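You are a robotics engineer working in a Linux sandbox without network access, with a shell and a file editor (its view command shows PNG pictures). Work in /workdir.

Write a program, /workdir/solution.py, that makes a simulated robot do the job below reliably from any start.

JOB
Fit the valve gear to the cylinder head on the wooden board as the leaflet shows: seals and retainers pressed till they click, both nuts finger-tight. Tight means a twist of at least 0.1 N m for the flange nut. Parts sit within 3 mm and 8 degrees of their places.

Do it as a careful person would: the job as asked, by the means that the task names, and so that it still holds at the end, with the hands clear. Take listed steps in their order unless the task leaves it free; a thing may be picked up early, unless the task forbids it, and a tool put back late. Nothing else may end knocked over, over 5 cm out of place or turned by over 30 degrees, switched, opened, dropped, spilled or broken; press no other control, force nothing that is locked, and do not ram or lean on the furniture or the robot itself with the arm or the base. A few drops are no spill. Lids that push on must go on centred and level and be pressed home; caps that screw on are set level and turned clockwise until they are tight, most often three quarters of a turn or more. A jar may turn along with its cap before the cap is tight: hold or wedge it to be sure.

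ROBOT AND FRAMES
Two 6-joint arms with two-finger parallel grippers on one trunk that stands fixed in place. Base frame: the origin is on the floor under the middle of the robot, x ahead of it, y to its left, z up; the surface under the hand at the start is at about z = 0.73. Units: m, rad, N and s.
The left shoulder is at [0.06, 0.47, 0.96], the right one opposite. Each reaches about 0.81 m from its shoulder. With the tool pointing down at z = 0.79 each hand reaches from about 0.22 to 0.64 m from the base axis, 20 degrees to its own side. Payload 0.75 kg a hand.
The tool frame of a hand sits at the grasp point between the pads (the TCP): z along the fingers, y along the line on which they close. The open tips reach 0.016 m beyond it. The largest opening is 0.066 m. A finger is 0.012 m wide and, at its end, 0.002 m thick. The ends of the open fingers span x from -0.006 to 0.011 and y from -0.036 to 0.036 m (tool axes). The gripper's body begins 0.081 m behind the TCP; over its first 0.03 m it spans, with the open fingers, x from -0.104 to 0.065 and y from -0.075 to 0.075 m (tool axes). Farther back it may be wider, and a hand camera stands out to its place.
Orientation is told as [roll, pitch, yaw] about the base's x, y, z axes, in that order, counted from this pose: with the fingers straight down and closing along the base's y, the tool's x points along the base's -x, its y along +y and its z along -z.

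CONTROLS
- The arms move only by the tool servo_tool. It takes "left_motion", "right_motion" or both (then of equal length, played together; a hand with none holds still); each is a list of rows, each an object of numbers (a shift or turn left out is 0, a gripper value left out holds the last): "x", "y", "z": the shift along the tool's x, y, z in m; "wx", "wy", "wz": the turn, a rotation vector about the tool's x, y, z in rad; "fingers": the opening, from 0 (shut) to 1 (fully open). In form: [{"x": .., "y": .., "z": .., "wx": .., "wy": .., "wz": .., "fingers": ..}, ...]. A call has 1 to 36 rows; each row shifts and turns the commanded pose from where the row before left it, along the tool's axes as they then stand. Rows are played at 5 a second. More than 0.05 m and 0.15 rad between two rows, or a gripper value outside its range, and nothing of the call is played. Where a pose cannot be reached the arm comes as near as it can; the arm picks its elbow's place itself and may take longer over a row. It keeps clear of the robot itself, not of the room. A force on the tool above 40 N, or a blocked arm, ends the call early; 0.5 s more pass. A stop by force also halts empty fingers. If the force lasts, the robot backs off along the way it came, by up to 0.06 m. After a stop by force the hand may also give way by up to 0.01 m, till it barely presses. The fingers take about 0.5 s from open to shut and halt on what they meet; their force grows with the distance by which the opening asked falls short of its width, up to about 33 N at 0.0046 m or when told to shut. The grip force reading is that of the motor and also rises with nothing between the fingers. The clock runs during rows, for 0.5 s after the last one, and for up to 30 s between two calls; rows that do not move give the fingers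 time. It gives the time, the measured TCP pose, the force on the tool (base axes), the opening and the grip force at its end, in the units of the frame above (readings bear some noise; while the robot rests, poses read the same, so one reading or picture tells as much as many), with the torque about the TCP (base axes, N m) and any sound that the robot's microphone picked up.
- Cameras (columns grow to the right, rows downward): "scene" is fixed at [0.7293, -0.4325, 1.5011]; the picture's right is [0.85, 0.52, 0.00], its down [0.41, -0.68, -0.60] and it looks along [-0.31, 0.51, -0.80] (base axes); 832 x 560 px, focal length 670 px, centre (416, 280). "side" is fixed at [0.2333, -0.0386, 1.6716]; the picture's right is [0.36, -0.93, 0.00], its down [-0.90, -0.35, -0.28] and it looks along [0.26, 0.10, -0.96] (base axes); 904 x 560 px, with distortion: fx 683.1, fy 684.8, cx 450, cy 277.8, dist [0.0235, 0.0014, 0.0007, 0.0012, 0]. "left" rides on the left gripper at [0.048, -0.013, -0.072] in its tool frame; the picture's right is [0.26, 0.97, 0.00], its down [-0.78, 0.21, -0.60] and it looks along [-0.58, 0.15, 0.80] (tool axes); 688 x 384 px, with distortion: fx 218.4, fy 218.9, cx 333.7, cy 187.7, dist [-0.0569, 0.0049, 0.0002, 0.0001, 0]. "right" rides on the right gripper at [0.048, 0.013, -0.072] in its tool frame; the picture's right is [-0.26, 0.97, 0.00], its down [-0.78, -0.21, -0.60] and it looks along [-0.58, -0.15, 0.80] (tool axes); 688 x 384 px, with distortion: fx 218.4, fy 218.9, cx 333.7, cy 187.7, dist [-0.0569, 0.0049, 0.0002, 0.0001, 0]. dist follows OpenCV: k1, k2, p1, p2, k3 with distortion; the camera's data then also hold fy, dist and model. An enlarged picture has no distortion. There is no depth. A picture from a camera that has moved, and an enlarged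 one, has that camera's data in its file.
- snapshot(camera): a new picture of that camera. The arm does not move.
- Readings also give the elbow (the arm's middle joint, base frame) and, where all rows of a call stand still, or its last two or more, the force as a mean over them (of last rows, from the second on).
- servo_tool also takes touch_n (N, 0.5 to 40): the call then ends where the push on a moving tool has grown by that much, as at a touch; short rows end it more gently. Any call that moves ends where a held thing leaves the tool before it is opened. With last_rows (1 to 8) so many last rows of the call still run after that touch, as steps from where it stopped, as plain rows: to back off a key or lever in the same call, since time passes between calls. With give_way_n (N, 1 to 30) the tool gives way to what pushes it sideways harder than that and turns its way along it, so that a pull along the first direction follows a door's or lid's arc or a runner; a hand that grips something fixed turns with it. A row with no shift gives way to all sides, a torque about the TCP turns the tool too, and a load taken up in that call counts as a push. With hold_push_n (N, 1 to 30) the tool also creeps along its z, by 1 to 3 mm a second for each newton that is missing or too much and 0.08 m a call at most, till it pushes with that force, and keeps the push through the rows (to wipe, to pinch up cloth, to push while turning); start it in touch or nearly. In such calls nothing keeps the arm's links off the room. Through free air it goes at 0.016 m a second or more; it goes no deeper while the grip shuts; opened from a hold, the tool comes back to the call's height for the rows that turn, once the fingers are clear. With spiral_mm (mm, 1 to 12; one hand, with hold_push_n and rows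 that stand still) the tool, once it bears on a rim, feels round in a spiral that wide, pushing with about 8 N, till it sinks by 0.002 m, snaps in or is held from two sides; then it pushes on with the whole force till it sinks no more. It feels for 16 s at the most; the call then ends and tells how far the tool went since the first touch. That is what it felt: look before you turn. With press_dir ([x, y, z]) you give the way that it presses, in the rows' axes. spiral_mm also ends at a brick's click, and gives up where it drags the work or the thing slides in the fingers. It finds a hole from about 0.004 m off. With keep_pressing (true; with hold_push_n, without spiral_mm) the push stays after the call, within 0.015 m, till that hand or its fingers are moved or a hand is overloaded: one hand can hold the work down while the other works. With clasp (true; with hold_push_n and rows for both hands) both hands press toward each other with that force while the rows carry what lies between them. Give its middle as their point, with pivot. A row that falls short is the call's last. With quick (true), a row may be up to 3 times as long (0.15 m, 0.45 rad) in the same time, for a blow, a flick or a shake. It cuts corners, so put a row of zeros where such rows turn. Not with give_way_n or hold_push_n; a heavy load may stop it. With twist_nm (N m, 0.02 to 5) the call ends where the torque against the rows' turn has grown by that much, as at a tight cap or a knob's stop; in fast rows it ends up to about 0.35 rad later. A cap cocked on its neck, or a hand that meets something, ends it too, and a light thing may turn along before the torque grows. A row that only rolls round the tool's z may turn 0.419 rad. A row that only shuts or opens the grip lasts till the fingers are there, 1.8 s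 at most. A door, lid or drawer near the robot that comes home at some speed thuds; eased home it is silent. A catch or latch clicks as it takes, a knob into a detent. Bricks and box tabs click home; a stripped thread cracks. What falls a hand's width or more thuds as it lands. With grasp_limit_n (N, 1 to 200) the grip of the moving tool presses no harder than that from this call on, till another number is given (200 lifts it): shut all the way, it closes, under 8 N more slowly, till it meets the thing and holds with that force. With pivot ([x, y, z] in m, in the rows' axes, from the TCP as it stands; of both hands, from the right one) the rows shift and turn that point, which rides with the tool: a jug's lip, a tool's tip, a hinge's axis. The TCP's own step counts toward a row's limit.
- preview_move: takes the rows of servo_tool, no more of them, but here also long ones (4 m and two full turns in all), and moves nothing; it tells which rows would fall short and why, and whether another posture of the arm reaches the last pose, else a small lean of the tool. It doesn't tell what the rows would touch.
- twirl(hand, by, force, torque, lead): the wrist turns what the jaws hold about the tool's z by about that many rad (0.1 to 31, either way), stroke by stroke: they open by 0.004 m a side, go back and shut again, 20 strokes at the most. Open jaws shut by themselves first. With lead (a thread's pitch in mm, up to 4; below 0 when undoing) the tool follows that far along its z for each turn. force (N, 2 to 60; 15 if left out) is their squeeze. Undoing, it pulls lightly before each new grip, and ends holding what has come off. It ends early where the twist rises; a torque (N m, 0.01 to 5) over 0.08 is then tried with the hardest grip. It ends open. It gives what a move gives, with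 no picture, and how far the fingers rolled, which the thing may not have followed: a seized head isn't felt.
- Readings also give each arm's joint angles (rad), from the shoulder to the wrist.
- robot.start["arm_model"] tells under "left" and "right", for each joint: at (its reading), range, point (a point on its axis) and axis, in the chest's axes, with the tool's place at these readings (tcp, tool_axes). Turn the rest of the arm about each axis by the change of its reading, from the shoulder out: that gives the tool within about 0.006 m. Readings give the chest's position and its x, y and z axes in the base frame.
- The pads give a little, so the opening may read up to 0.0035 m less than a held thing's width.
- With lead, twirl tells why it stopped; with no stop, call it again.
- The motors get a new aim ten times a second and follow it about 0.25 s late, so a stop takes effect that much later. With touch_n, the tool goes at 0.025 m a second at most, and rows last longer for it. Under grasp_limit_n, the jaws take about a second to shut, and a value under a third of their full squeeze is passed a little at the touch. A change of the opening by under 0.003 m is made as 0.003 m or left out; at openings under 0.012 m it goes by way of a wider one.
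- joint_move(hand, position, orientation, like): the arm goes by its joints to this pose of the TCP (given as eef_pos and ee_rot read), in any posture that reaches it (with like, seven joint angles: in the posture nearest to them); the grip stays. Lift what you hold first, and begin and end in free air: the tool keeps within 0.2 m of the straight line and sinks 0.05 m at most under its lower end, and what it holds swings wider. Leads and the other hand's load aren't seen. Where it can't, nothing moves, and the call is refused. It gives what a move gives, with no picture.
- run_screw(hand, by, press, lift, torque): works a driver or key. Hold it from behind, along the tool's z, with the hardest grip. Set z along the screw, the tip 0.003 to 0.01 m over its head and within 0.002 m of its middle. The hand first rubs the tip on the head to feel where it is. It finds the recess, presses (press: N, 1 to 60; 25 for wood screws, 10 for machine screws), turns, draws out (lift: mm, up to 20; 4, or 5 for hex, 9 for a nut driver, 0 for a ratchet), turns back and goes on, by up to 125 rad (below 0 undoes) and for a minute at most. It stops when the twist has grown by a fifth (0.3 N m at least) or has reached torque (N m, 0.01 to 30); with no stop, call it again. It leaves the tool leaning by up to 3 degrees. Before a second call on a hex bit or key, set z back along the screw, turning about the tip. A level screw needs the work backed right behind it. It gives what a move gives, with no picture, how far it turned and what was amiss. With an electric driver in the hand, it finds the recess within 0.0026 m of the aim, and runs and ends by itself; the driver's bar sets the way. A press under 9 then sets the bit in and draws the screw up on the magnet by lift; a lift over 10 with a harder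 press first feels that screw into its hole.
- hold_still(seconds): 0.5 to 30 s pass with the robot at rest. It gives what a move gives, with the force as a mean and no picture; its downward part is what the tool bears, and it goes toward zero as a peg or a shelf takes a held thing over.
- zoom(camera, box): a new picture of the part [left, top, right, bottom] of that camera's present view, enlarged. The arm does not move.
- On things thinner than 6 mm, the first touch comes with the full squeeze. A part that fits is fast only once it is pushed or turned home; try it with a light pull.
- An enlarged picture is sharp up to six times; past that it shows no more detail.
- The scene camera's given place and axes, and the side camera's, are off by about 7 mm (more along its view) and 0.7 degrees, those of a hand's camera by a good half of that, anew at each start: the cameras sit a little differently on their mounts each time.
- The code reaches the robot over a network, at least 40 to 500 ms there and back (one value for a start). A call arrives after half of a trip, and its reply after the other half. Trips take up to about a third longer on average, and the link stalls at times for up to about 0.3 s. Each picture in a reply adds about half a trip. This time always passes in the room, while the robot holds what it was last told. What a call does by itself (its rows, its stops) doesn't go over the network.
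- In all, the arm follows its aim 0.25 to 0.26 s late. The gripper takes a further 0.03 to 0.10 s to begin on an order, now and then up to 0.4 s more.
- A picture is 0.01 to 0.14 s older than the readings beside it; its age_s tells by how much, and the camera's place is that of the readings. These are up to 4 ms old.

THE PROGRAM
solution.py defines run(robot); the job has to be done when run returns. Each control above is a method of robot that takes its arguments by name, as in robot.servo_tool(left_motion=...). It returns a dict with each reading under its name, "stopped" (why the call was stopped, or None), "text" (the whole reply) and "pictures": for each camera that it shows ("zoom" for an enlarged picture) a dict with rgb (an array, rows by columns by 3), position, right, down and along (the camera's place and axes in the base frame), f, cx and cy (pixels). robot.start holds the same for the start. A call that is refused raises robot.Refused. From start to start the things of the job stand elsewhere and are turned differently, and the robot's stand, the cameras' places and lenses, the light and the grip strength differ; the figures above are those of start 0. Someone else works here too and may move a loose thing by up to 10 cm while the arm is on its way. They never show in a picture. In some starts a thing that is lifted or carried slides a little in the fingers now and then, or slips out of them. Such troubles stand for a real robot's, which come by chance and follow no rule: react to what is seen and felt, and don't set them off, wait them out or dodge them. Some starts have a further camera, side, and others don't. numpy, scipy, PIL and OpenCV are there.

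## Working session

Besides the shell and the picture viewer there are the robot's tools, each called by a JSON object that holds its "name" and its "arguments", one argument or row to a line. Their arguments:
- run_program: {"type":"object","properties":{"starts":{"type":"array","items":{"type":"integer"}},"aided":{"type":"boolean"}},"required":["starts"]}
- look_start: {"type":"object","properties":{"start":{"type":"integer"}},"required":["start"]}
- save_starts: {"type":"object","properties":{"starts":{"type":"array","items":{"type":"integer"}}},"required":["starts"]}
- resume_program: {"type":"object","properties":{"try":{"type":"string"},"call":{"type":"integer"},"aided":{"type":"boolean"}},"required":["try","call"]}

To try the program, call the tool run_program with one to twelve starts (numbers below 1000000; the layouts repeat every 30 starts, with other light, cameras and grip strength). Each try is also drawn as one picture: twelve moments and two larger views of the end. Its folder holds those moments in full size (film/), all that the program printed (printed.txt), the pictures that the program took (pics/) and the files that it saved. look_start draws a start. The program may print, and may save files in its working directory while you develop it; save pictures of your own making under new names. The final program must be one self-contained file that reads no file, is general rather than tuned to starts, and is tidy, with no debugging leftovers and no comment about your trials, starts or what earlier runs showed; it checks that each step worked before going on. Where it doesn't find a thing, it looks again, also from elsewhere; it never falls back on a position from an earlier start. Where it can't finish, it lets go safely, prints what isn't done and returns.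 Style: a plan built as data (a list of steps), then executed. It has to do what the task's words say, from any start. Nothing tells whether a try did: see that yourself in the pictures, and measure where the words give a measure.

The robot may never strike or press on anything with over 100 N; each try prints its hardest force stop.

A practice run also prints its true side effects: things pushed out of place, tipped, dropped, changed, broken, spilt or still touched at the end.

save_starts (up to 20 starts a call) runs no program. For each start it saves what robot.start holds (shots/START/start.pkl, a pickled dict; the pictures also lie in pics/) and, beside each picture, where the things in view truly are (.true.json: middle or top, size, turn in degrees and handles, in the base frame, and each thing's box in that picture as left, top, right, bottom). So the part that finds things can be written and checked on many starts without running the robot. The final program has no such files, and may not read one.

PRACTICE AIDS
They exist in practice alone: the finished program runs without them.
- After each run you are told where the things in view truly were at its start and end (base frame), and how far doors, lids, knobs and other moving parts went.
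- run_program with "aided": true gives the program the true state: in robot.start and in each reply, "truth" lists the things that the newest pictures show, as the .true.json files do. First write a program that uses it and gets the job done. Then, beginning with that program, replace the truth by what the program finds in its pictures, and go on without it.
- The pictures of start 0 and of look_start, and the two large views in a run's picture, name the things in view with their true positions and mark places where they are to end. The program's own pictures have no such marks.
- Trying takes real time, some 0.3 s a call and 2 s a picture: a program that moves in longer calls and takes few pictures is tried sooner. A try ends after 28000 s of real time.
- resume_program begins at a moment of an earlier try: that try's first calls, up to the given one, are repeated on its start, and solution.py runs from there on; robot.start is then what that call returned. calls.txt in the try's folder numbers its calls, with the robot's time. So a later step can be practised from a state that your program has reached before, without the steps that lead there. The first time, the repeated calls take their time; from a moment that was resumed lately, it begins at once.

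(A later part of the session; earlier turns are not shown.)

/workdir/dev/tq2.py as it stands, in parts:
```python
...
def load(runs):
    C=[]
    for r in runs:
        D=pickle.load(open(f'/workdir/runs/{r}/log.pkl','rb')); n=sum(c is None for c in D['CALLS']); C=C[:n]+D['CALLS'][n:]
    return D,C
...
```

{"name": "run_program", "arguments": {
  "starts": [13,14,15,16,17,18,19,20,21,22]
}}

```text
start 13: the program ran to its end; ended at 2723 s after 1533 calls; force stops 0; side effects: none; picture: runs/028_start13/film.png
truly, at the start (base frame, m): spring seat middle [0.479, 0.127, 0.752], turned -90.0 degrees; inner valve spring middle [0.536, 0.127, 0.759], turned -90.0 degrees; outer valve spring middle [0.536, 0.18, 0.759], turned -90.0 degrees; spring seat middle [0.479, -0.097, 0.752], turned -90.0 degrees; inner valve spring middle [0.536, -0.097, 0.759], turned -90.0 degrees; outer valve spring middle [0.536, -0.15, 0.759], turned -90.0 degrees; rocker carrier middle [0.595, -0.168, 0.751], turned -90.0 degrees; stem seal middle [0.479, 0.175, 0.748], turned -90.0 degrees; spring retainer middle [0.597, 0.123, 0.748], turned -90.0 degrees; flange nut middle [0.479, 0.22, 0.748], turned -90.0 degrees; stem seal middle [0.479, -0.145, 0.748], turned -90.0 degrees; spring retainer middle [0.597, -0.093, 0.748], turned -90.0 degrees; flange nut middle [0.479, -0.19, 0.748], turned -90.0 degrees; lapped cylinder head middle [0.54, 0.016, 0.806], turned -90.0 degrees; parts board middle [0.539, 0.015, 0.742], turned -90.0 degrees; float bowl middle [0.482, -0.27, 0.752], turned -90.0 degrees
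truly, at the end (base frame, m): spring seat middle [0.565, 0.013, 0.8], turned -149.0 degrees; inner valve spring middle [0.565, 0.013, 0.817], turned -121.0 degrees; outer valve spring middle [0.563, 0.013, 0.817], turned -121.0 degrees; spring seat middle [0.518, 0.013, 0.8], turned -114.0 degrees; inner valve spring middle [0.517, 0.013, 0.817], turned -112.0 degrees; outer valve spring middle [0.516, 0.013, 0.817], turned -94.0 degrees; rocker carrier middle [0.541, 0.012, 0.847], turned -90.0 degrees; stem seal middle [0.565, 0.012, 0.814], turned -172.0 degrees; spring retainer middle [0.565, 0.012, 0.835], turned -89.0 degrees; flange nut middle [0.542, 0.044, 0.862], turned -140.0 degrees; stem seal middle [0.517, 0.012, 0.814], turned -25.0 degrees; spring retainer middle [0.517, 0.012, 0.835], turned -120.0 degrees; flange nut middle [0.541, -0.02, 0.862], turned -64.0 degrees; jet baffle middle [0.467, -0.34, 0.735], turned -90.0 degrees; float bowl middle [0.482, -0.27, 0.752], turned -90.0 degrees; bowl nut middle [0.527, -0.335, 0.737], turned -90.0 degrees
fit rocker carrier 1 of 1: out of the right arm's reach
fit rocker carrier 1 of 1: out of the right arm's reach
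fit rocker carrier 1 of 1: out of the right arm's reach
fit flange nut 2 of 2: out of the right arm's reach
DONE

start 14: the program ran to its end; ended at 2386 s after 1235 calls; force stops 0; side effects: none; picture: runs/028_start14/film.png
truly, at the start (base frame, m): spring seat middle [0.479, 0.127, 0.752], turned -90.0 degrees; inner valve spring middle [0.536, 0.127, 0.759], turned -90.0 degrees; outer valve spring middle [0.536, 0.18, 0.759], turned -90.0 degrees; spring seat middle [0.479, -0.097, 0.752], turned -90.0 degrees; inner valve spring middle [0.536, -0.097, 0.759], turned -90.0 degrees; outer valve spring middle [0.536, -0.15, 0.759], turned -90.0 degrees; rocker carrier middle [0.595, -0.168, 0.751], turned -90.0 degrees; stem seal middle [0.479, 0.175, 0.748], turned -90.0 degrees; spring retainer middle [0.597, 0.123, 0.748], turned -90.0 degrees; flange nut middle [0.479, 0.22, 0.748], turned -90.0 degrees; stem seal middle [0.479, -0.145, 0.748], turned -90.0 degrees; spring retainer middle [0.597, -0.093, 0.748], turned -90.0 degrees; flange nut middle [0.479, -0.19, 0.748], turned -90.0 degrees; float bowl middle [0.482, -0.27, 0.752], turned -90.0 degrees; lapped cylinder head middle [0.541, 0.016, 0.806], turned -90.0 degrees; jet baffle middle [0.467, -0.34, 0.735], turned -90.0 degrees
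truly, at the end (base frame, m): spring seat middle [0.567, 0.013, 0.8], turned -51.0 degrees; inner valve spring middle [0.567, 0.013, 0.817], turned -82.0 degrees; outer valve spring middle [0.565, 0.013, 0.817], turned -46.0 degrees; spring seat middle [0.519, 0.013, 0.8], turned -92.0 degrees; inner valve spring middle [0.52, 0.012, 0.817], turned -127.0 degrees; outer valve spring middle [0.521, 0.012, 0.817], turned -91.0 degrees; rocker carrier middle [0.543, 0.012, 0.847], turned -90.0 degrees; stem seal middle [0.567, 0.012, 0.814], turned -41.0 degrees; spring retainer middle [0.567, 0.012, 0.835], turned -93.0 degrees; flange nut middle [0.543, 0.045, 0.862], turned -89.0 degrees; stem seal middle [0.519, 0.013, 0.814], turned -33.0 degrees; spring retainer middle [0.519, 0.013, 0.835], turned -127.0 degrees; flange nut middle [0.543, -0.019, 0.862], turned -66.0 degrees; jet baffle middle [0.467, -0.34, 0.735], turned -90.0 degrees; float bowl middle [0.482, -0.27, 0.752], turned -90.0 degrees; bowl nut middle [0.527, -0.335, 0.737], turned -90.0 degrees
DONE

start 15: the program ran to its end; ended at 1964 s after 1239 calls; force stops 0; side effects: none; picture: runs/028_start15/film.png
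truly, at the start (base frame, m): spring seat middle [0.479, 0.127, 0.752], turned -90.0 degrees; inner valve spring middle [0.536, 0.127, 0.759], turned -90.0 degrees; outer valve spring middle [0.536, 0.18, 0.759], turned -90.0 degrees; spring seat middle [0.479, -0.097, 0.752], turned -90.0 degrees; inner valve spring middle [0.536, -0.097, 0.759], turned -90.0 degrees; outer valve spring middle [0.536, -0.15, 0.759], turned -90.0 degrees; rocker carrier middle [0.595, -0.168, 0.751], turned -90.0 degrees; stem seal middle [0.479, 0.175, 0.748], turned -90.0 degrees; spring retainer middle [0.597, 0.123, 0.748], turned -90.0 degrees; flange nut middle [0.479, 0.22, 0.748], turned -90.0 degrees; stem seal middle [0.479, -0.145, 0.748], turned -90.0 degrees; spring retainer middle [0.597, -0.093, 0.748], turned -90.0 degrees; flange nut middle [0.479, -0.19, 0.748], turned -90.0 degrees; float bowl middle [0.482, -0.27, 0.752], turned -90.0 degrees; lapped cylinder head middle [0.541, 0.016, 0.806], turned -90.0 degrees; jet baffle middle [0.467, -0.34, 0.735], turned -90.0 degrees
truly, at the end (base frame, m): spring seat middle [0.561, 0.015, 0.8], turned -48.0 degrees; inner valve spring middle [0.56, 0.015, 0.817], turned -97.0 degrees; outer valve spring middle [0.559, 0.015, 0.817], turned -52.0 degrees; spring seat middle [0.513, 0.014, 0.8], turned -179.0 degrees; inner valve spring middle [0.513, 0.014, 0.817], turned -110.0 degrees; outer valve spring middle [0.512, 0.014, 0.817], turned -169.0 degrees; rocker carrier middle [0.537, 0.015, 0.847], turned -89.0 degrees; stem seal middle [0.561, 0.014, 0.814], turned -173.0 degrees; spring retainer middle [0.561, 0.014, 0.835], turned -88.0 degrees; flange nut middle [0.537, 0.046, 0.862], turned -144.0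 degrees; stem seal middle [0.513, 0.014, 0.814], turned -37.0 degrees; spring retainer middle [0.513, 0.014, 0.835], turned -125.0 degrees; flange nut middle [0.538, -0.018, 0.862], turned -59.0 degrees; jet baffle middle [0.467, -0.34, 0.735], turned -90.0 degrees; float bowl middle [0.482, -0.27, 0.752], turned -90.0 degrees; bowl nut middle [0.527, -0.335, 0.737], turned -90.0 degrees
DONE

start 16: the program ran to its end; ended at 2105 s after 1302 calls; force stops 0; side effects: none; picture: runs/028_start16/film.png
truly, at the start (base frame, m): spring seat middle [0.479, 0.127, 0.752], turned -90.0 degrees; inner valve spring middle [0.536, 0.127, 0.759], turned -90.0 degrees; outer valve spring middle [0.536, 0.18, 0.759], turned -90.0 degrees; spring seat middle [0.479, -0.097, 0.752], turned -90.0 degrees; inner valve spring middle [0.536, -0.097, 0.759], turned -90.0 degrees; outer valve spring middle [0.536, -0.15, 0.759], turned -90.0 degrees; rocker carrier middle [0.595, -0.168, 0.751], turned -90.0 degrees; stem seal middle [0.479, 0.175, 0.748], turned -90.0 degrees; spring retainer middle [0.597, 0.123, 0.748], turned -90.0 degrees; flange nut middle [0.479, 0.22, 0.748], turned -90.0 degrees; stem seal middle [0.479, -0.145, 0.748], turned -90.0 degrees; spring retainer middle [0.597, -0.093, 0.748], turned -90.0 degrees; flange nut middle [0.479, -0.19, 0.748], turned -90.0 degrees; float bowl middle [0.482, -0.27, 0.752], turned -90.0 degrees; lapped cylinder head middle [0.54, 0.016, 0.806], turned -90.0 degrees; jet baffle middle [0.467, -0.34, 0.735], turned -90.0 degrees
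truly, at the end (base frame, m): spring seat middle [0.568, 0.012, 0.8], turned -39.0 degrees; inner valve spring middle [0.569, 0.012, 0.817], turned -86.0 degrees; outer valve spring middle [0.57, 0.012, 0.817], turned -43.0 degrees; spring seat middle [0.52, 0.012, 0.8], turned -123.0 degrees; inner valve spring middle [0.521, 0.012, 0.817], turned -114.0 degrees; outer valve spring middle [0.522, 0.011, 0.817], turned -105.0 degrees; rocker carrier middle [0.545, 0.011, 0.847], turned -90.0 degrees; stem seal middle [0.568, 0.012, 0.814], turned -171.0 degrees; spring retainer middle [0.568, 0.012, 0.835], turned -89.0 degrees; flange nut middle [0.544, 0.044, 0.862], turned -78.0 degrees; stem seal middle [0.52, 0.012, 0.814], turned -6.0 degrees; spring retainer middle [0.52, 0.012, 0.835], turned -114.0 degrees; flange nut middle [0.544, -0.02, 0.862], turned -63.0 degrees; jet baffle middle [0.467, -0.34, 0.735], turned -90.0 degrees; float bowl middle [0.482, -0.27, 0.752], turned -90.0 degrees; bowl nut middle [0.527, -0.335, 0.737], turned -90.0 degrees
fit stem seal 2 of 2: out of the right arm's reach
DONE

start 17: the program ran to its end; ended at 2435 s after 1465 calls; force stops 1, the hardest at 40 N; side effects: none; picture: runs/028_start17/film.png
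truly, at the start (base frame, m): spring seat middle [0.479, 0.127, 0.752], turned -90.0 degrees; inner valve spring middle [0.536, 0.127, 0.759], turned -90.0 degrees; outer valve spring middle [0.536, 0.18, 0.759], turned -90.0 degrees; spring seat middle [0.479, -0.097, 0.752], turned -90.0 degrees; inner valve spring middle [0.536, -0.097, 0.759], turned -90.0 degrees; outer valve spring middle [0.536, -0.15, 0.759], turned -90.0 degrees; rocker carrier middle [0.595, -0.168, 0.751], turned -90.0 degrees; stem seal middle [0.479, 0.175, 0.748], turned -90.0 degrees; spring retainer middle [0.597, 0.123, 0.748], turned -90.0 degrees; flange nut middle [0.479, 0.22, 0.748], turned -90.0 degrees; stem seal middle [0.479, -0.145, 0.748], turned -90.0 degrees; spring retainer middle [0.597, -0.093, 0.748], turned -90.0 degrees; flange nut middle [0.479, -0.19, 0.748], turned -90.0 degrees; float bowl middle [0.482, -0.27, 0.752], turned -90.0 degrees; lapped cylinder head middle [0.541, 0.016, 0.806], turned -90.0 degrees; jet baffle middle [0.467, -0.34, 0.735], turned -90.0 degrees
truly, at the end (base frame, m): spring seat middle [0.566, 0.016, 0.8], turned -40.0 degrees; inner valve spring middle [0.518, 0.014, 0.817], turned -73.0 degrees; outer valve spring middle [0.567, 0.018, 0.817], turned -111.0 degrees; spring seat middle [0.518, 0.014, 0.8], turned -178.0 degrees; inner valve spring middle [0.566, 0.017, 0.817], turned -147.0 degrees; outer valve spring middle [0.519, 0.014, 0.817], turned -170.0 degrees; rocker carrier middle [0.542, 0.016, 0.847], turned -88.0 degrees; stem seal middle [0.565, 0.016, 0.814], turned -165.0 degrees; spring retainer middle [0.565, 0.016, 0.835], turned -84.0 degrees; flange nut middle [0.54, 0.047, 0.862], turned -140.0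 degrees; stem seal middle [0.517, 0.014, 0.814], turned -33.0 degrees; spring retainer middle [0.517, 0.014, 0.835], turned -122.0 degrees; flange nut middle [0.542, -0.017, 0.862], turned -118.0 degrees; jet baffle middle [0.467, -0.34, 0.735], turned -90.0 degrees; float bowl middle [0.482, -0.27, 0.752], turned -90.0 degrees; bowl nut middle [0.527, -0.335, 0.737], turned -90.0 degrees
fit inner spring 1 of 2: the left arm was stopped: stopped in row 4 (left hand): the force on the tool passed its limit at 40 N (the readings are from after the stop); the commanded pose is now the measured one
fit retainer 1 of 2: the retainer is not seen in its place
DONE

start 18: the program ran to its end; ended at 2330 s after 1292 calls; force stops 0; side effects: none; picture: runs/028_start18/film.png
truly, at the start (base frame, m): spring seat middle [0.479, 0.127, 0.752], turned -90.0 degrees; inner valve spring middle [0.536, 0.127, 0.759], turned -90.0 degrees; outer valve spring middle [0.536, 0.18, 0.759], turned -90.0 degrees; spring seat middle [0.479, -0.097, 0.752], turned -90.0 degrees; inner valve spring middle [0.536, -0.097, 0.759], turned -90.0 degrees; outer valve spring middle [0.536, -0.15, 0.759], turned -90.0 degrees; rocker carrier middle [0.595, -0.168, 0.751], turned -90.0 degrees; stem seal middle [0.479, 0.175, 0.748], turned -90.0 degrees; spring retainer middle [0.597, 0.123, 0.748], turned -90.0 degrees; flange nut middle [0.479, 0.22, 0.748], turned -90.0 degrees; stem seal middle [0.479, -0.145, 0.748], turned -90.0 degrees; spring retainer middle [0.597, -0.093, 0.748], turned -90.0 degrees; flange nut middle [0.479, -0.19, 0.748], turned -90.0 degrees; lapped cylinder head middle [0.54, 0.016, 0.806], turned -90.0 degrees; parts board middle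 [0.539, 0.015, 0.742], turned -90.0 degrees; float bowl middle [0.482, -0.27, 0.752], turned -90.0 degrees
truly, at the end (base frame, m): spring seat middle [0.567, 0.011, 0.8], turned -28.0 degrees; inner valve spring middle [0.566, 0.011, 0.817], turned -82.0 degrees; outer valve spring middle [0.565, 0.012, 0.817], turned -41.0 degrees; spring seat middle [0.519, 0.011, 0.8], turned -115.0 degrees; inner valve spring middle [0.518, 0.011, 0.817], turned -99.0 degrees; outer valve spring middle [0.518, 0.013, 0.817], turned -99.0 degrees; rocker carrier middle [0.542, 0.01, 0.847], turned -90.0 degrees; stem seal middle [0.567, 0.01, 0.814], turned -44.0 degrees; spring retainer middle [0.567, 0.01, 0.835], turned -93.0 degrees; flange nut middle [0.543, 0.042, 0.862], turned -75.0 degrees; stem seal middle [0.519, 0.011, 0.814], turned -29.0 degrees; spring retainer middle [0.519, 0.011, 0.835], turned -138.0 degrees; flange nut middle [0.543, -0.022, 0.862], turned -62.0 degrees; jet baffle middle [0.467, -0.34, 0.735], turned -90.0 degrees; float bowl middle [0.482, -0.27, 0.752], turned -90.0 degrees; bowl nut middle [0.527, -0.335, 0.737], turned -90.0 degrees
fit stem seal 2 of 2: the stem seal is not where it was seen
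fit retainer 1 of 2: the retainer is not seen in its place
DONE

start 19: the program ran to its end; ended at 1944 s after 1212 calls; force stops 0; side effects: none; picture: runs/028_start19/film.png
truly, at the start (base frame, m): spring seat middle [0.479, 0.127, 0.752], turned -90.0 degrees; inner valve spring middle [0.536, 0.127, 0.759], turned -90.0 degrees; outer valve spring middle [0.536, 0.18, 0.759], turned -90.0 degrees; spring seat middle [0.479, -0.097, 0.752], turned -90.0 degrees; inner valve spring middle [0.536, -0.097, 0.759], turned -90.0 degrees; outer valve spring middle [0.536, -0.15, 0.759], turned -90.0 degrees; rocker carrier middle [0.595, -0.168, 0.751], turned -90.0 degrees; stem seal middle [0.479, 0.175, 0.748], turned -90.0 degrees; spring retainer middle [0.597, 0.123, 0.748], turned -90.0 degrees; flange nut middle [0.479, 0.22, 0.748], turned -90.0 degrees; stem seal middle [0.479, -0.145, 0.748], turned -90.0 degrees; spring retainer middle [0.597, -0.093, 0.748], turned -90.0 degrees; flange nut middle [0.479, -0.19, 0.748], turned -90.0 degrees; float bowl middle [0.482, -0.27, 0.752], turned -90.0 degrees; lapped cylinder head middle [0.541, 0.016, 0.806], turned -90.0 degrees; parts board middle [0.539, 0.015, 0.742], turned -90.0 degrees
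truly, at the end (base frame, m): spring seat middle [0.563, 0.01, 0.8], turned -43.0 degrees; inner valve spring middle [0.563, 0.01, 0.817], turned -78.0 degrees; outer valve spring middle [0.562, 0.01, 0.817], turned -105.0 degrees; spring seat middle [0.515, 0.011, 0.8], turned -128.0 degrees; inner valve spring middle [0.515, 0.011, 0.817], turned -114.0 degrees; outer valve spring middle [0.513, 0.011, 0.817], turned -110.0 degrees; rocker carrier middle [0.539, 0.011, 0.847], turned -91.0 degrees; stem seal middle [0.564, 0.01, 0.814], turned -46.0 degrees; spring retainer middle [0.564, 0.01, 0.835], turned -97.0 degrees; flange nut middle [0.54, 0.042, 0.862], turned -76.0 degrees; stem seal middle [0.516, 0.011, 0.814], turned -155.0 degrees; spring retainer middle [0.516, 0.011, 0.835], turned -124.0 degrees; flange nut middle [0.539, -0.022, 0.862], turned -117.0 degrees; jet baffle middle [0.467, -0.34, 0.735], turned -90.0 degrees; float bowl middle [0.482, -0.27, 0.752], turned -90.0 degrees; bowl nut middle [0.527, -0.335, 0.737], turned -90.0 degrees
DONE

start 20: the program ran to its end; ended at 2243 s after 1413 calls; force stops 0; side effects: none; picture: runs/028_start20/film.png
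truly, at the start (base frame, m): spring seat middle [0.479, 0.127, 0.752], turned -90.0 degrees; inner valve spring middle [0.536, 0.127, 0.759], turned -90.0 degrees; outer valve spring middle [0.536, 0.18, 0.759], turned -90.0 degrees; spring seat middle [0.479, -0.097, 0.752], turned -90.0 degrees; inner valve spring middle [0.536, -0.097, 0.759], turned -90.0 degrees; outer valve spring middle [0.536, -0.15, 0.759], turned -90.0 degrees; rocker carrier middle [0.595, -0.168, 0.751], turned -90.0 degrees; stem seal middle [0.479, 0.175, 0.748], turned -90.0 degrees; spring retainer middle [0.597, 0.123, 0.748], turned -90.0 degrees; flange nut middle [0.479, 0.22, 0.748], turned -90.0 degrees; stem seal middle [0.479, -0.145, 0.748], turned -90.0 degrees; spring retainer middle [0.597, -0.093, 0.748], turned -90.0 degrees; flange nut middle [0.479, -0.19, 0.748], turned -90.0 degrees; float bowl middle [0.482, -0.27, 0.752], turned -90.0 degrees; lapped cylinder head middle [0.541, 0.016, 0.806], turned -90.0 degrees; jet baffle middle [0.467, -0.34, 0.735], turned -90.0 degrees
truly, at the end (base frame, m): spring seat middle [0.561, 0.014, 0.8], turned -47.0 degrees; inner valve spring middle [0.56, 0.014, 0.817], turned -91.0 degrees; outer valve spring middle [0.559, 0.014, 0.817], turned -36.0 degrees; spring seat middle [0.513, 0.012, 0.8], turned -93.0 degrees; inner valve spring middle [0.512, 0.012, 0.817], turned -104.0 degrees; outer valve spring middle [0.511, 0.012, 0.817], turned -96.0 degrees; rocker carrier middle [0.536, 0.012, 0.847], turned -88.0 degrees; stem seal middle [0.561, 0.014, 0.814], turned -173.0 degrees; spring retainer middle [0.561, 0.014, 0.835], turned -88.0 degrees; flange nut middle [0.536, 0.045, 0.862], turned -143.0 degrees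; stem seal middle [0.513, 0.012, 0.814], turned -36.0 degrees; spring retainer middle [0.513, 0.012, 0.835], turned -121.0 degrees; flange nut middle [0.538, -0.019, 0.862], turned -61.0 degrees; jet baffle middle [0.467, -0.34, 0.735], turned -90.0 degrees; float bowl middle [0.482, -0.27, 0.752], turned -90.0 degrees; bowl nut middle [0.527, -0.335, 0.737], turned -90.0 degrees
fit retainer 2 of 2: the retainer is not seen in its place
DONE

start 21: the program ran to its end; ended at 2124 s after 1241 calls; force stops 0; side effects: none; picture: runs/028_start21/film.png
truly, at the start (base frame, m): spring seat middle [0.479, 0.127, 0.752], turned -90.0 degrees; inner valve spring middle [0.536, 0.127, 0.759], turned -90.0 degrees; outer valve spring middle [0.536, 0.18, 0.759], turned -90.0 degrees; spring seat middle [0.479, -0.097, 0.752], turned -90.0 degrees; inner valve spring middle [0.536, -0.097, 0.759], turned -90.0 degrees; outer valve spring middle [0.536, -0.15, 0.759], turned -90.0 degrees; rocker carrier middle [0.595, -0.168, 0.751], turned -90.0 degrees; stem seal middle [0.479, 0.175, 0.748], turned -90.0 degrees; spring retainer middle [0.597, 0.123, 0.748], turned -90.0 degrees; flange nut middle [0.479, 0.22, 0.748], turned -90.0 degrees; stem seal middle [0.479, -0.145, 0.748], turned -90.0 degrees; spring retainer middle [0.597, -0.093, 0.748], turned -90.0 degrees; flange nut middle [0.479, -0.19, 0.748], turned -90.0 degrees; lapped cylinder head middle [0.541, 0.016, 0.806], turned -90.0 degrees; parts board middle [0.539, 0.015, 0.742], turned -90.0 degrees; float bowl middle [0.482, -0.27, 0.752], turned -90.0 degrees
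truly, at the end (base frame, m): spring seat middle [0.567, 0.016, 0.8], turned -38.0 degrees; inner valve spring middle [0.567, 0.016, 0.817], turned -80.0 degrees; outer valve spring middle [0.566, 0.017, 0.817], turned -116.0 degrees; spring seat middle [0.519, 0.013, 0.8], turned -108.0 degrees; inner valve spring middle [0.519, 0.013, 0.817], turned -106.0 degrees; outer valve spring middle [0.518, 0.014, 0.817], turned -91.0 degrees; rocker carrier middle [0.543, 0.014, 0.847], turned -86.0 degrees; stem seal middle [0.568, 0.016, 0.814], turned -164.0 degrees; spring retainer middle [0.568, 0.016, 0.835], turned -84.0 degrees; flange nut middle [0.542, 0.046, 0.862], turned -81.0 degrees; stem seal middle [0.52, 0.013, 0.814], turned -28.0 degrees; spring retainer middle [0.52, 0.013, 0.835], turned -99.0 degrees; flange nut middle [0.546, -0.018, 0.862], turned -59.0 degrees; jet baffle middle [0.467, -0.34, 0.735], turned -90.0 degrees; float bowl middle [0.482, -0.27, 0.752], turned -90.0 degrees; bowl nut middle [0.527, -0.335, 0.737], turned -90.0 degrees
fit flange nut 2 of 2: out of the right arm's reach
DONE

start 22: the program ran to its end; ended at 2149 s after 1320 calls; force stops 0; side effects: none; picture: runs/028_start22/film.png
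truly, at the start (base frame, m): spring seat middle [0.479, 0.127, 0.752], turned -90.0 degrees; inner valve spring middle [0.536, 0.127, 0.759], turned -90.0 degrees; outer valve spring middle [0.536, 0.18, 0.759], turned -90.0 degrees; spring seat middle [0.479, -0.097, 0.752], turned -90.0 degrees; inner valve spring middle [0.536, -0.097, 0.759], turned -90.0 degrees; outer valve spring middle [0.536, -0.15, 0.759], turned -90.0 degrees; rocker carrier middle [0.595, -0.168, 0.751], turned -90.0 degrees; stem seal middle [0.479, 0.175, 0.748], turned -90.0 degrees; spring retainer middle [0.597, 0.123, 0.748], turned -90.0 degrees; flange nut middle [0.479, 0.22, 0.748], turned -90.0 degrees; stem seal middle [0.479, -0.145, 0.748], turned -90.0 degrees; spring retainer middle [0.597, -0.093, 0.748], turned -90.0 degrees; flange nut middle [0.479, -0.19, 0.748], turned -90.0 degrees; float bowl middle [0.482, -0.27, 0.752], turned -90.0 degrees; lapped cylinder head middle [0.541, 0.016, 0.806], turned -90.0 degrees; parts board middle [0.539, 0.015, 0.742], turned -90.0 degrees
truly, at the end (base frame, m): spring seat middle [0.567, 0.018, 0.8], turned -143.0 degrees; inner valve spring middle [0.568, 0.018, 0.817], turned -137.0 degrees; outer valve spring middle [0.569, 0.018, 0.817], turned -178.0 degrees; spring seat middle [0.519, 0.016, 0.8], turned -130.0 degrees; inner valve spring middle [0.52, 0.016, 0.817], turned -130.0 degrees; outer valve spring middle [0.521, 0.016, 0.817], turned -94.0 degrees; rocker carrier middle [0.543, 0.017, 0.847], turned -89.0 degrees; stem seal middle [0.567, 0.018, 0.814], turned -169.0 degrees; spring retainer middle [0.567, 0.018, 0.835], turned -90.0 degrees; flange nut middle [0.542, 0.049, 0.862], turned -130.0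 degrees; stem seal middle [0.519, 0.016, 0.814], turned -19.0 degrees; spring retainer middle [0.519, 0.016, 0.835], turned -129.0 degrees; flange nut middle [0.544, -0.015, 0.862], turned -60.0 degrees; jet baffle middle [0.467, -0.34, 0.735], turned -90.0 degrees; float bowl middle [0.482, -0.27, 0.752], turned -90.0 degrees; bowl nut middle [0.527, -0.335, 0.737], turned -90.0 degrees
fit spring seat 1 of 2: the spring seat is not in the fingers
fit retainer 1 of 2: the retainer is not seen in its place
fit flange nut 2 of 2: out of the right arm's reach
DONE
```

```bash
cd /workdir; cp -r src /tmp/src_028; sh(){ echo "== $1"; grep -B$3 -A$4 "TROUBLE.*$2" runs/028_start$1/notes.txt | cut -c1-190; }; sh 13 reach 9 3; sh 16 reach 9 3; sh 21 reach 7 3; sh 22 reach 7 2
```

```text
== 13
 634 down False [-1.  -2.9 72.7] lag 6.0
 636 head 0.71 [ 0.1 -0.3 -0.   1.1  0.2 -0.2]
 636   hover [-0.8 -4.8 -4.9]
 637   hover [0.4 0.4 4.3]
 638   hover [-0.7 -0.5 -1.7]
 641 hold 0.74 0.0174 [-11.1  -0.6  35.8] [-0.1 -0.  -0.1  0.9 -4.  -0. ]
 641 down False [ 1.3 -1.2 75.3] lag 5.5
 643 head 0.73 [0.  0.3 0.1 0.8 0.1 1.5]
 643   hover [-0.7 -1.6 -4.8]
 643 TROUBLE out of the right arm's reach
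 646   hover [-2.6 -1.1 10.7]
 647   hover [1.4 2.9 4.3]
 648   hover [0.9 1.2 0.7]
--
 727   hover [1.2 0.7 3.4]
 728   hover [0.2 0.3 3.2]
 729   hover [ 0.2  0.2 -3.6]
 730   hover [-0.7 -1.4 -1.8]
 731   hover [ 0.3 -1.  -1.4]
 735 hold 0.76 0.0174 [-10.8  -0.6  34.5] [ -0.7  -0.   -0.7   5.3 -21.9  -4.2]
 735 down False [ 0.6 -0.4 76.9] lag 10.1
 737 head 0.69 [ 0.7  1.1  0.5  1.1  0.5 -0.3]
 737   hover [-1.4 -1.1 -4.5]
 737 TROUBLE out of the right arm's reach
 740   hover [-4.3 -0.8  4.5]
 741   hover [2.3 1.8 3.5]
 742   hover [ 2.3 -0.6  2.6]
--
 821 down False [-0.  -0.7 75.6] lag 8.3
 823 head 0.69 [0.1 0.5 0.1 1.5 0.8 0.5]
 823   hover [-0.9 -0.4 -3.6]
 824   hover [ 0.   0.7 -2.4]
 825   hover [-0.1 -0.3  1.3]
 829 hold 0.75 0.0174 [-8.8 -0.7 37.2] [  1.2   0.3   0.2 -11.  -25.    7. ]
 829 down False [ 1.6 -1.6 84.1] lag 14.2
 831 head 0.53 [ 1.1  0.5  1.1  0.7 -0.8 -1.5]
 831   hover [ 0.6 -2.2  3.2]
 831 TROUBLE out of the right arm's reach
 834   hover [-4.2 -1.5 10.4]
 835   hover [3.7 2.6 5.3]
 836   hover [-1.  -0.5 -1.9]
--
1447   hover [-1.8 -0.4 -2.9]
1448   hover [-0.5 -1.5  0.5]
1449   hover [-0.2  0.1  0.1]
1454 turn 40 [ -4. -10. -14.  -8.] 0.013 [-0.4 -0.3  0. ] pull [-1.   1.6 -2. ]
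1457 head 0.62 [-0.3  0.  -0.1  0.  -0.8 -1.9]
1458 nut 34 59.1 slipped 0 twist -0.04
1458   hover [-0.8 -1.2 -2.2]
1459   hover [-1.6 -1.  -2.1]
1460   hover [-0.4  0.4  0.2]
1464 TROUBLE out of the right arm's reach
1468 ends [0.43, 0.29]
1468 find head 0.43 [ -3.   -3.7   3.3  18.4 -63.3 -54.7]
1470 head 0.41 [ 0.1  2.1 -1.   4.  -1.2 51.1]
== 16
 236 see 0.63 0 [-0.3 -1.2  0.2  0.1 -1.9 -0.2]
 236   hover [-5.4  5.5 15.2]
 237   hover [-0.4 -0.4 -0.6]
 238 see 0.59 0 [ 0.5  0.   0.3 -0.2 -1.5  0.1]
 238   hover [-1.7  0.3 -0.9]
 239   hover [0.2 0.3 0.5]
 245   at [ 1.5  1.2  0.4  3.4 -6.   4.8]
 248 hold 0.42 0.0114 [ 6.7 -0.3 20.7] [  -2.1    1.2    0.3   20.8 -147.8  -34.7]
 249 bring 8.8 40
 249 TROUBLE out of the right arm's reach
 252   hover [-0.2 -0.6 14.5]
 253   hover [0.1 1.2 0.7]
 254   hover [-2.9 -3.2 -3.2]
== 21
1184   hover [-2.7  1.8  0. ]
1185   hover [-0.6 -0.5 -1.5]
1190 turn 40 [ 8.  3. -2.  4.] 0.013 [-0.5 -0.8 -0. ] pull [-3.   1.3 -2. ]
1193 head 0.61 [-0.5 -0.3  0.2 -0.9 -1.1 -4.1]
1194 nut 37 58.6 slipped 1 twist 0.08
1194   hover [-0.9  0.6 -3.7]
1195   hover [-0.4 -0.9  0.4]
1199 TROUBLE out of the right arm's reach
1203 ends [0.38, 0.23]
1203 find head 0.38 [ -3.9  -3.    4.7  -0.5 -77.8 -30.6]
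1207 ends [0.62, 0.27]
== 22
1246 nut 34 58.8 slipped 0 twist -0.01
1246   hover [ 0.8  0.1 -1.4]
1251 turn 40 [ 0. -3. -9. -5.] 0.0133 [ 0.  -1.6 -0.2] pull [-1.2  0.5 -2. ]
1254 head 0.59 [-0.3 -0.2  0.  -0.4 -0.5 -2.4]
1255 nut 35 58.6 slipped 40 twist 0.0
1255   hover [ 1.1 -0.1 -4.5]
1256   hover [-0.4  0.2  1.8]
1260 TROUBLE out of the right arm's reach
1264 ends [0.43, 0.28]
1264 find head 0.43 [ -2.4  -1.2   1.2  24.1 -68.5 -14.7]
```

```bash
cd /workdir && sed -n '/MARK 13 /,/MARK 14 /p' runs/028_start13/notes.txt | grep -v hover | cut -c1-150 | head -60; cat > dev/t43.py <<'E'
from lib import *
r=sys.argv[1]; D=pickle.load(open(f'/workdir/runs/{r}/log.pkl','rb')); side=sys.argv[2]
st=D['start']; print(np.array(st['arm_model'][side]['range']).T, st['chest position'], st['arm_model'][side]['point'][1])
for i in range(int(sys.argv[3]),int(sys.argv[4])):
    n,kw,rep=D['CALLS'][i]
    if n=='servo_tool': print(i+1,len(list(kw.values())[0]),np.array(rep[side+'_joint angles']).round(3),np.array(rep[side+'_eef_pos'])*1e3,rep[side+'_contact_force'],rep[side+'_grip_width'],rep['stopped'] or '')
E
cd dev; python3 t43.py 028_start13 right 822 832
```

```text
 526 MARK 13 fit rocker carrier 1 of 1
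 526 choose rocker carrier (0.0, 0.0) [(5.6, 'r', 40)]
 528 see 0.73 0 [ 0.   0.9 -0.6  4.5 -0.5  1.5]
 530 see 0.74 0 [ 0.2  0.  -0.3  4.4 -0.6 -0.6]
 537   at [ 0.6  0.6  0.1  3.5 -2.1 -0. ]
 539 hold 0.71 0.0174 [-8.6  0.1 35.2] [-2.  -1.   0.9  0.8 -0.2 -8.5]
 540 bring 2.5 91
 542 hold 0.77 0.0174 [-9.5 -0.2 36.4] [-0.9 -0.3  1.2  0.6 -3.4 -2.1]
 543 head 0.72 [ 0.4  1.1  0.4  2.3 -0.2  0. ]
 554 hold 0.77 0.0174 [-9.9 -0.4 36.5] [ -0.4  -0.2   0.1   3.5 -10.3  -1.5]
 554 down False [ 0.3 -0.1 71.6] lag 4.2
 556 head 0.72 [-0.3 -0.2 -0.3  1.2 -0.4  0.4]
 564 hold 0.76 0.0174 [-10.1  -0.4  36.4] [-0.2 -0.  -0.1  3.1 -6.6 -1.6]
 564 down False [-0.3 -0.9 71.8] lag 6.6
 566 head 0.72 [-0.   0.  -0.   0.4 -0.3  0. ]
 572 hold 0.74 0.0174 [-10.3  -0.5  36.4] [-0.2 -0.1  0.   1.9 -4.8 -0.7]
 572 down False [ 1.4 -0.9 71.6] lag 6.8
 574 head 0.72 [ 0.4  0.1 -0.1  1.2 -0.7  0.2]
 583 hold 0.74 0.0174 [-10.4  -0.5  36.3] [-0.1 -0.  -0.   0.5 -3.5  0.8]
 583 down False [-0.3 -1.5 71.6] lag 6.3
 585 head 0.7 [-0.5  0.3  0.3  1.1 -0.5  0.5]
 596 hold 0.75 0.0174 [-10.5  -0.5  36.1] [-0.1 -0.  -0.2  0.9 -5.5  0.3]
 596 down False [-0.8 -0.1 71.5] lag 5.9
 598 head 0.7 [ 0.5  0.3  0.1  1.3 -0.3  0.1]
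 606 hold 0.74 0.0174 [-10.7  -0.5  36. ] [-0.2 -0.  -0.2  1.2 -7.5 -0.5]
 606 down False [ 0.2 -1.4 71.7] lag 6.6
 608 head 0.72 [-0.1 -0.1 -0.2  0.6 -0.5  0.7]
 613 hold 0.75 0.0174 [-10.7  -0.5  36.1] [-0.  -0.   0.1 -1.   0.2  0.4]
 613 down False [ 1.8 -1.1 74.2] lag 6.8
 615 head 0.71 [ 0.4  0.9  0.5  1.7  0.2 -0.1]
 625 hold 0.75 0.0174 [-10.8  -0.5  35.8] [-0.1  0.  -0.2  0.4 -8.1  0.9]
 625 down False [ 0.1 -1.9 74.4] lag 7.9
 627 head 0.72 [-0.3 -0.5 -0.3  1.2  0.4 -0.7]
 634 hold 0.74 0.0174 [-11.   -0.6  35.8] [-0.2 -0.  -0.   0.1 -5.  -0.5]
 634 down False [-1.  -2.9 72.7] lag 6.0
 636 head 0.71 [ 0.1 -0.3 -0.   1.1  0.2 -0.2]
 641 hold 0.74 0.0174 [-11.1  -0.6  35.8] [-0.1 -0.  -0.1  0.9 -4.  -0. ]
 641 down False [ 1.3 -1.2 75.3] lag 5.5
 643 head 0.73 [0.  0.3 0.1 0.8 0.1 1.5]
 643 TROUBLE out of the right arm's reach
 659 ends [0.71, 0.49]
 659 find head 0.71 [ 0.1 -0.8 -1.1 -0.1  0.5 -0.1]
 659 choose rocker carrier (0.0, 0.0) [(8.9, 'r', 40)]
 661 see 0.73 0 [ 0.3 -3.1 -0.5  4.1  0.3 -3.1]
 663 see 0.73 0 [-0.2  0.  -0.6  4.3  0.2  0.3]
 671   at [-0.2  0.6  0.3 -0.5  0.7 -0.8]
 673 hold 0.73 0.0174 [-8.3 -0.3 34.9] [-2.4 -0.6  0.6  4.7  0.3  5.6]
 674 bring 2.7 91
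 676 hold 0.75 0.0174 [-9.  -0.6 35.9] [-0.7 -0.4  1.   4.3 -3.2 -7.4]
 677 head 0.73 [ 0.   1.4  1.   3.5  0.1 -0.6]
 683 hold 0.75 0.0174 [-9.3 -0.6 35.8] [ -0.3  -0.   -0.1   0.9 -10.5  -3.7]
 683 down False [ 0.3 -0.5 71.6] lag 7.0
 685 head 0.71 [-0.2 -0.8 -0.   1.1 -0.2  1.1]
 696 hold 0.76 0.0174 [-9.6 -0.6 35.6] [ -0.4   0.1  -0.2   0.8 -14.3  -4.4]
 696 down False [ 0.1 -0.3 72. ] lag 6.3
 698 head 0.7 [ 0.2  0.3 -0.1  0.9 -0.3 -0. ]
 707 hold 0.75 0.0174 [-9.8 -0.6 35.4] [-0.1  0.  -0.1 -0.5 -5.9  0.4]
 707 down False [ 0.8 -0.5 75.1] lag 9.0
 709 head 0.71 [ 0.2  0.6  0.3  1.7  0.2 -0.4]
 723 hold 0.75 0.0174 [-10.1  -0.6  35.2] [ -0.3  -0.   -0.3   2.5 -11.4  -1.9]
[[-3.0543 -1.8151  0.      0.0349 -3.0543 -1.8326 -3.0543]
 [ 3.0543  1.2217  0.      3.1067  3.0543  2.1991  3.0543]] [-0.0001, 0.0002, 0.9601] [0.06, -0.47, 0.0]
824 7 [ 0.595  1.15   0.     0.337  0.565  1.363 -1.054] [540.7 -17.3 892. ] [13.1, 9.2, -4.1] 0.0174 
825 7 [ 0.593  1.127  0.     0.372  0.571  1.351 -1.066] [540.5 -18.3 895.5] [17.3, 12.0, -2.1] 0.0174 
826 1 [ 0.593  1.124  0.     0.38   0.571  1.342 -1.07 ] [541.3 -18.3 895.2] [15.9, 9.1, -2.0] 0.0174 
827 5 [ 0.592  1.124  0.     0.382  0.572  1.335 -1.073] [543.  -18.5 895.4] [10.8, 6.6, -2.6] 0.0174 
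828 5 [ 0.595  1.14   0.     0.333  0.569  1.365 -1.056] [541.7 -17.  900.7] [-4.2, -2.6, -2.7] 0.0174 
830 4 [ 0.595  1.164  0.     0.291  0.569  1.375 -1.051] [543.3 -15.5 899.6] [-3.3, -1.9, 1.8] 0.0174 
832 2 [ 0.595  1.164  0.     0.291  0.569  1.375 -1.051] [543.2 -15.9 899. ] [-3.2, -1.6, 1.7] 0.0174 
```

```bash
cd /workdir && sed -n '/MARK 13 /,/MARK 14 /p' runs/028_start13/notes.txt | grep -v "hover\| head " | cut -c1-150 | tail -32; for r in runs/028_*; do echo $r $(sed -n '/MARK 13 /,/MARK 14 /p' $r/notes.txt | grep "choose\|bring" | cut -d' ' -f3- | head -2 | sed 's/rocker carrier (0.0, 0.0)//'); sed -n '/MARK 13 /,/MARK 14 /p' $r/notes.txt | grep " down " | head -5| cut -c6-60 | tr '\n' ';'; echo; done; cat dev/sh.py
```

```text
 753 choose rocker carrier (0.0, 0.0) [(12.2, 'r', 40)]
 755 see 0.74 0 [ 1.2 -2.8 -0.6  4.6  0.2 -3.3]
 757 see 0.73 0 [-0.2 -0.2 -0.5  4.3 -0.3 -0.1]
 764   at [ 0.3  0.6 -0.4  4.6  5.4  3.7]
 766 hold 0.71 0.0174 [-8.5 -0.4 35.1] [-1.9 -0.7  0.8  4.  -0.7  4.5]
 767 bring 3.1 91
 769 hold 0.77 0.0174 [-9.3 -0.7 36.1] [-0.8 -0.3  1.1  1.3 -2.9 -4.6]
 781 hold 0.77 0.0174 [-9.8 -0.7 36. ] [ -0.5  -0.   -0.1   0.5 -14.5  -4.2]
 781 down False [-0.9 -0.3 71.9] lag 5.8
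 794 hold 0.75 0.0174 [-10.2  -0.7  35.9] [ -0.4  -0.   -0.1   0.8 -13.2  -2.3]
 794 down False [ 0.3 -0.7 71.6] lag 6.2
 802 hold 0.76 0.0174 [-10.1  -0.6  35.9] [ 0.1  0.1 -0.  -2.3  0.7  0.8]
 802 down False [ 0.  -1.2 77.1] lag 5.7
 811 hold 0.73 0.0174 [-10.7  -0.7  35.6] [ -0.6  -0.1  -0.2   2.4 -19.7  -2.2]
 811 down False [-0.  -1.3 72. ] lag 8.1
 821 hold 0.39 0.0174 [-10.  -1.  37.] [  0.7  -0.3   1.4   9.9  16.2 -12.3]
 821 down False [-0.  -0.7 75.6] lag 8.3
 829 hold 0.75 0.0174 [-8.8 -0.7 37.2] [  1.2   0.3   0.2 -11.  -25.    7. ]
 829 down False [ 1.6 -1.6 84.1] lag 14.2
 831 TROUBLE out of the right arm's reach
 845 ends [0.71, 0.5]
 845 choose rocker carrier (0.0, 0.0) [(15.3, 'r', 40)]
 847 see 0.73 0 [-0.6 -4.1 -0.5  4.2  0.1 -3.1]
 849 see 0.73 0 [-0.2  0.1 -0.4  4.  -0.2  0.2]
 857   at [-0.2  1.4 -1.3  3.9  4.7  1.4]
 859 hold 0.69 0.0174 [-8.5 -0.3 33.4] [-2.1 -1.3  0.8  7.5 -0.7  2.7]
 860 bring 3.5 91
 862 hold 0.77 0.0174 [-9.5 -0.6 34.6] [-0.9 -0.4  1.2  2.3 -3.1 -4.1]
 881 hold 0.67 0.0174 [-9.7 -1.  34.5] [-0.3 -0.3 -0.1 10.4 -8.4 -1.4]
 881 down True [-1.8 -0.2 40.8] lag -3.8
 885 on post 0.68 [-0.7 -0.5 39.7] [ 6.7 -1.9]
 885 MARK 14 fit flange nut 1 of 2
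runs/028_start13 choose [(5.6, 'r', 40)] bring 2.5 91
down False [ 0.3 -0.1 71.6] lag 4.2;down False [-0.3 -0.9 71.8] lag 6.6;down False [ 1.4 -0.9 71.6] lag 6.8;down False [-0.3 -1.5 71.6] lag 6.3;down False [-0.8 -0.1 71.5] lag 5.9;
runs/028_start14 choose [(4.8, 'r', 40), (5.4, 'r', 35)] bring 1.7 91
down False [ 1.3 -0.1 71.4] lag 5.4;down False [ 0.9 -0.5 71.8] lag 6.5;down True [ 0.1  0.4 40. ] lag 4.8;
runs/028_start15 choose [(4.4, 'r', 40), (4.6, 'r', 35)] bring 1.3 90
down True [-0.7  0.1 40.1] lag 8.1;
runs/028_start16 choose [(5.6, 'r', 40)] bring 2.2 91
down False [ 1.8  0.9 71.7] lag 4.9;down False [ 2.6  1.3 71.4] lag 5.6;down False [ 3.3  2.4 71.6] lag 7.1;down True [ 0.7 -0.7 40. ] lag 0.3;
runs/028_start17 choose [(4.9, 'r', 40), (7.3, 'r', 35)] bring 2.0 93
down False [ 0.4  1.3 66.2] lag 6.2;down True [ 1.1  0.5 39.7] lag 1.9;
runs/028_start18 choose [(5.8, 'r', 40)] bring 2.8 91
down True [-1.6 -1.1 40. ] lag -2.3;
runs/028_start19 choose [(4.5, 'r', 40), (5.1, 'r', 35)] bring 1.4 90
down False [-0.9  0.7 56.4] lag 8.3;down True [-0.7 -1.9 40. ] lag -0.6;
runs/028_start20 choose [(5.0, 'r', 40), (7.1, 'r', 35)] bring 1.9 93
down True [-0.4 -0.6 41.7] lag -3.7;
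runs/028_start21 choose [(5.6, 'r', 40)] bring 2.5 91
down True [-0.9 -0.1 40.1] lag 3.7;
runs/028_start22 choose [(6.8, 'r', 40)] bring 3.5 93
down False [ 3.7  0.3 71.9] lag 6.3;down True [ 0.3 -0.2 40.6] lag -4.4;
# sh.py RUN calls(comma / a-b) cols width [crop] [raw]
from lib import *
D=pickle.load(open(f'/workdir/runs/{sys.argv[1]}/log.pkl','rb')); want=[]
for s in sys.argv[2].split(','):
    want+=[s] if not s[0].isdigit() else range(int(s.split('-')[0]),int(s.split('-')[-1])+1)
ims=[]; crop=int(sys.argv[5]) if len(sys.argv)>5 else 688
for l in D['LOG']:
    if l['call'] in want or l['tag'].split()[-1] in want:
        v=mkview(l); P=v.trace(unpack(l['shape']),l['fit'])[0] if 'fit' in l and len(sys.argv)<7 else np.zeros((0,3))
        im=draw(v,P,1,g=.6); w=im.shape[1]; im=im[:,w//2-crop//2:w//2+crop//2].copy()
        ims.append(label(im,f"{l['call']} {l['tag'][-6:]} {l.get('score',0):.2f}"))
mont(ims,int(sys.argv[3]),'/workdir/v/a.png',int(sys.argv[4]))
```

```bash
cd /workdir/dev && python3 sh.py 028_start13 543,554,564,572,596,683,781,881 2 760; python3 t43.py 028_start13 right 543 565; sed -n '/MARK 13 /,/MARK 14 /p' ../runs/028_start13/notes.txt | sed -n 12,32p
```

```text
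[[-3.0543 -1.8151  0.      0.0349 -3.0543 -1.8326 -3.0543]
 [ 3.0543  1.2217  0.      3.1067  3.0543  2.1991  3.0543]] [-0.0001, 0.0002, 0.9601] [0.06, -0.47, 0.0]
544 6 [ 0.595  1.037  0.     0.578  0.599  1.229 -1.136] [537.5 -18.6 890.1] [-9.3, -5.9, 2.2] 0.0174 
545 7 [ 0.59   1.049  0.     0.559  0.602  1.236 -1.136] [540.4 -19.9 889.8] [-7.0, -4.4, 0.5] 0.0174 
546 7 [ 0.595  1.026  0.     0.585  0.599  1.222 -1.14 ] [538.6 -18.3 895.6] [0.8, 0.5, 3.5] 0.0174 
547 7 [ 0.595  1.018  0.     0.604  0.609  1.21  -1.154] [537.5 -18.  895.4] [3.4, 2.7, 3.5] 0.0174 
548 7 [ 0.593  1.026  0.     0.6    0.602  1.21  -1.152] [538.6 -18.8 890.3] [0.6, 0.3, 3.0] 0.0174 
549 7 [ 0.593  1.038  0.     0.565  0.602  1.23  -1.138] [539.  -17.7 894.4] [2.9, 2.2, 3.9] 0.0174 
550 1 [ 0.592  1.035  0.     0.592  0.613  1.215 -1.15 ] [538.3 -18.3 888.7] [3.8, 2.4, 4.8] 0.0174 
551 1 [ 0.592  1.035  0.     0.592  0.613  1.213 -1.152] [538.7 -18.2 888.7] [0.6, 1.4, 5.4] 0.0174 
552 5 [ 0.592  1.031  0.     0.604  0.625  1.197 -1.162] [539.5 -17.  888.8] [16.0, 9.0, 8.5] 0.0174 
553 5 [ 0.592  1.023  0.     0.62   0.628  1.185 -1.168] [539.3 -17.  888.8] [19.8, 11.0, 8.9] 0.0174 
555 4 [ 0.588  1.023  0.     0.627  0.642  1.182 -1.175] [539.4 -17.1 888.8] [17.4, 10.6, 6.9] 0.0174 
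557 8 [ 0.595  1.031  0.     0.586  0.595  1.229 -1.136] [537.1 -19.7 890.8] [-7.3, -4.1, 1.6] 0.0174 
558 7 [ 0.593  1.037  0.     0.567  0.593  1.241 -1.133] [537.7 -20.1 892.5] [-6.5, -4.1, 1.4] 0.0174 
559 7 [ 0.595  1.038  0.     0.565  0.593  1.237 -1.127] [537.7 -18.7 892.4] [-15.7, -9.3, -0.3] 0.0174 
560 1 [ 0.595  1.035  0.     0.581  0.595  1.222 -1.134] [538.5 -18.8 889.5] [3.9, 4.4, 4.6] 0.0174 
561 1 [ 0.593  1.033  0.     0.593  0.607  1.211 -1.143] [538.7 -18.1 888.7] [12.5, 7.7, 8.6] 0.0174 
562 5 [ 0.593  1.031  0.     0.599  0.613  1.208 -1.154] [538.6 -18.1 888.7] [15.6, 8.9, 8.5] 0.0174 
563 5 [ 0.592  1.031  0.     0.599  0.616  1.208 -1.157] [538.7 -18.  888.8] [0.8, -0.2, 7.1] 0.0174 
565 4 [ 0.59   1.028  0.     0.613  0.63   1.199 -1.168] [538.7 -18.1 888.7] [17.7, 11.5, 6.1] 0.0174 
 542 hold 0.77 0.0174 [-9.5 -0.2 36.4] [-0.9 -0.3  1.2  0.6 -3.4 -2.1]
 543 head 0.72 [ 0.4  1.1  0.4  2.3 -0.2  0. ]
 543   hover [ 1.  -2.5  9.5]
 544   hover [-1.2 -0.2 -3.4]
 545   hover [ 1.8 -1.4 -3.6]
 546   hover [0.2 0.2 2.4]
 547   hover [-0.8  0.6  2.3]
 548   hover [ 0.3 -0.5 -3. ]
 549   hover [0.5 0.9 1.2]
 554 hold 0.77 0.0174 [-9.9 -0.4 36.5] [ -0.4  -0.2   0.1   3.5 -10.3  -1.5]
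 554 down False [ 0.3 -0.1 71.6] lag 4.2
 556 head 0.72 [-0.3 -0.2 -0.3  1.2 -0.4  0.4]
 556   hover [ 1.3  0.7 -3.5]
 557   hover [-0.8 -0.6 -2.1]
 558   hover [-0.3 -0.9 -0.4]
 559   hover [-0.2  0.5 -0.3]
 564 hold 0.76 0.0174 [-10.1  -0.4  36.4] [-0.2 -0.  -0.1  3.1 -6.6 -1.6]
 564 down False [-0.3 -0.9 71.8] lag 6.6
 566 head 0.72 [-0.   0.  -0.   0.4 -0.3  0. ]
 566   hover [-0.4 -1.2 -3.8]
 567   hover [-0.1 -0.2 -1.1]
```

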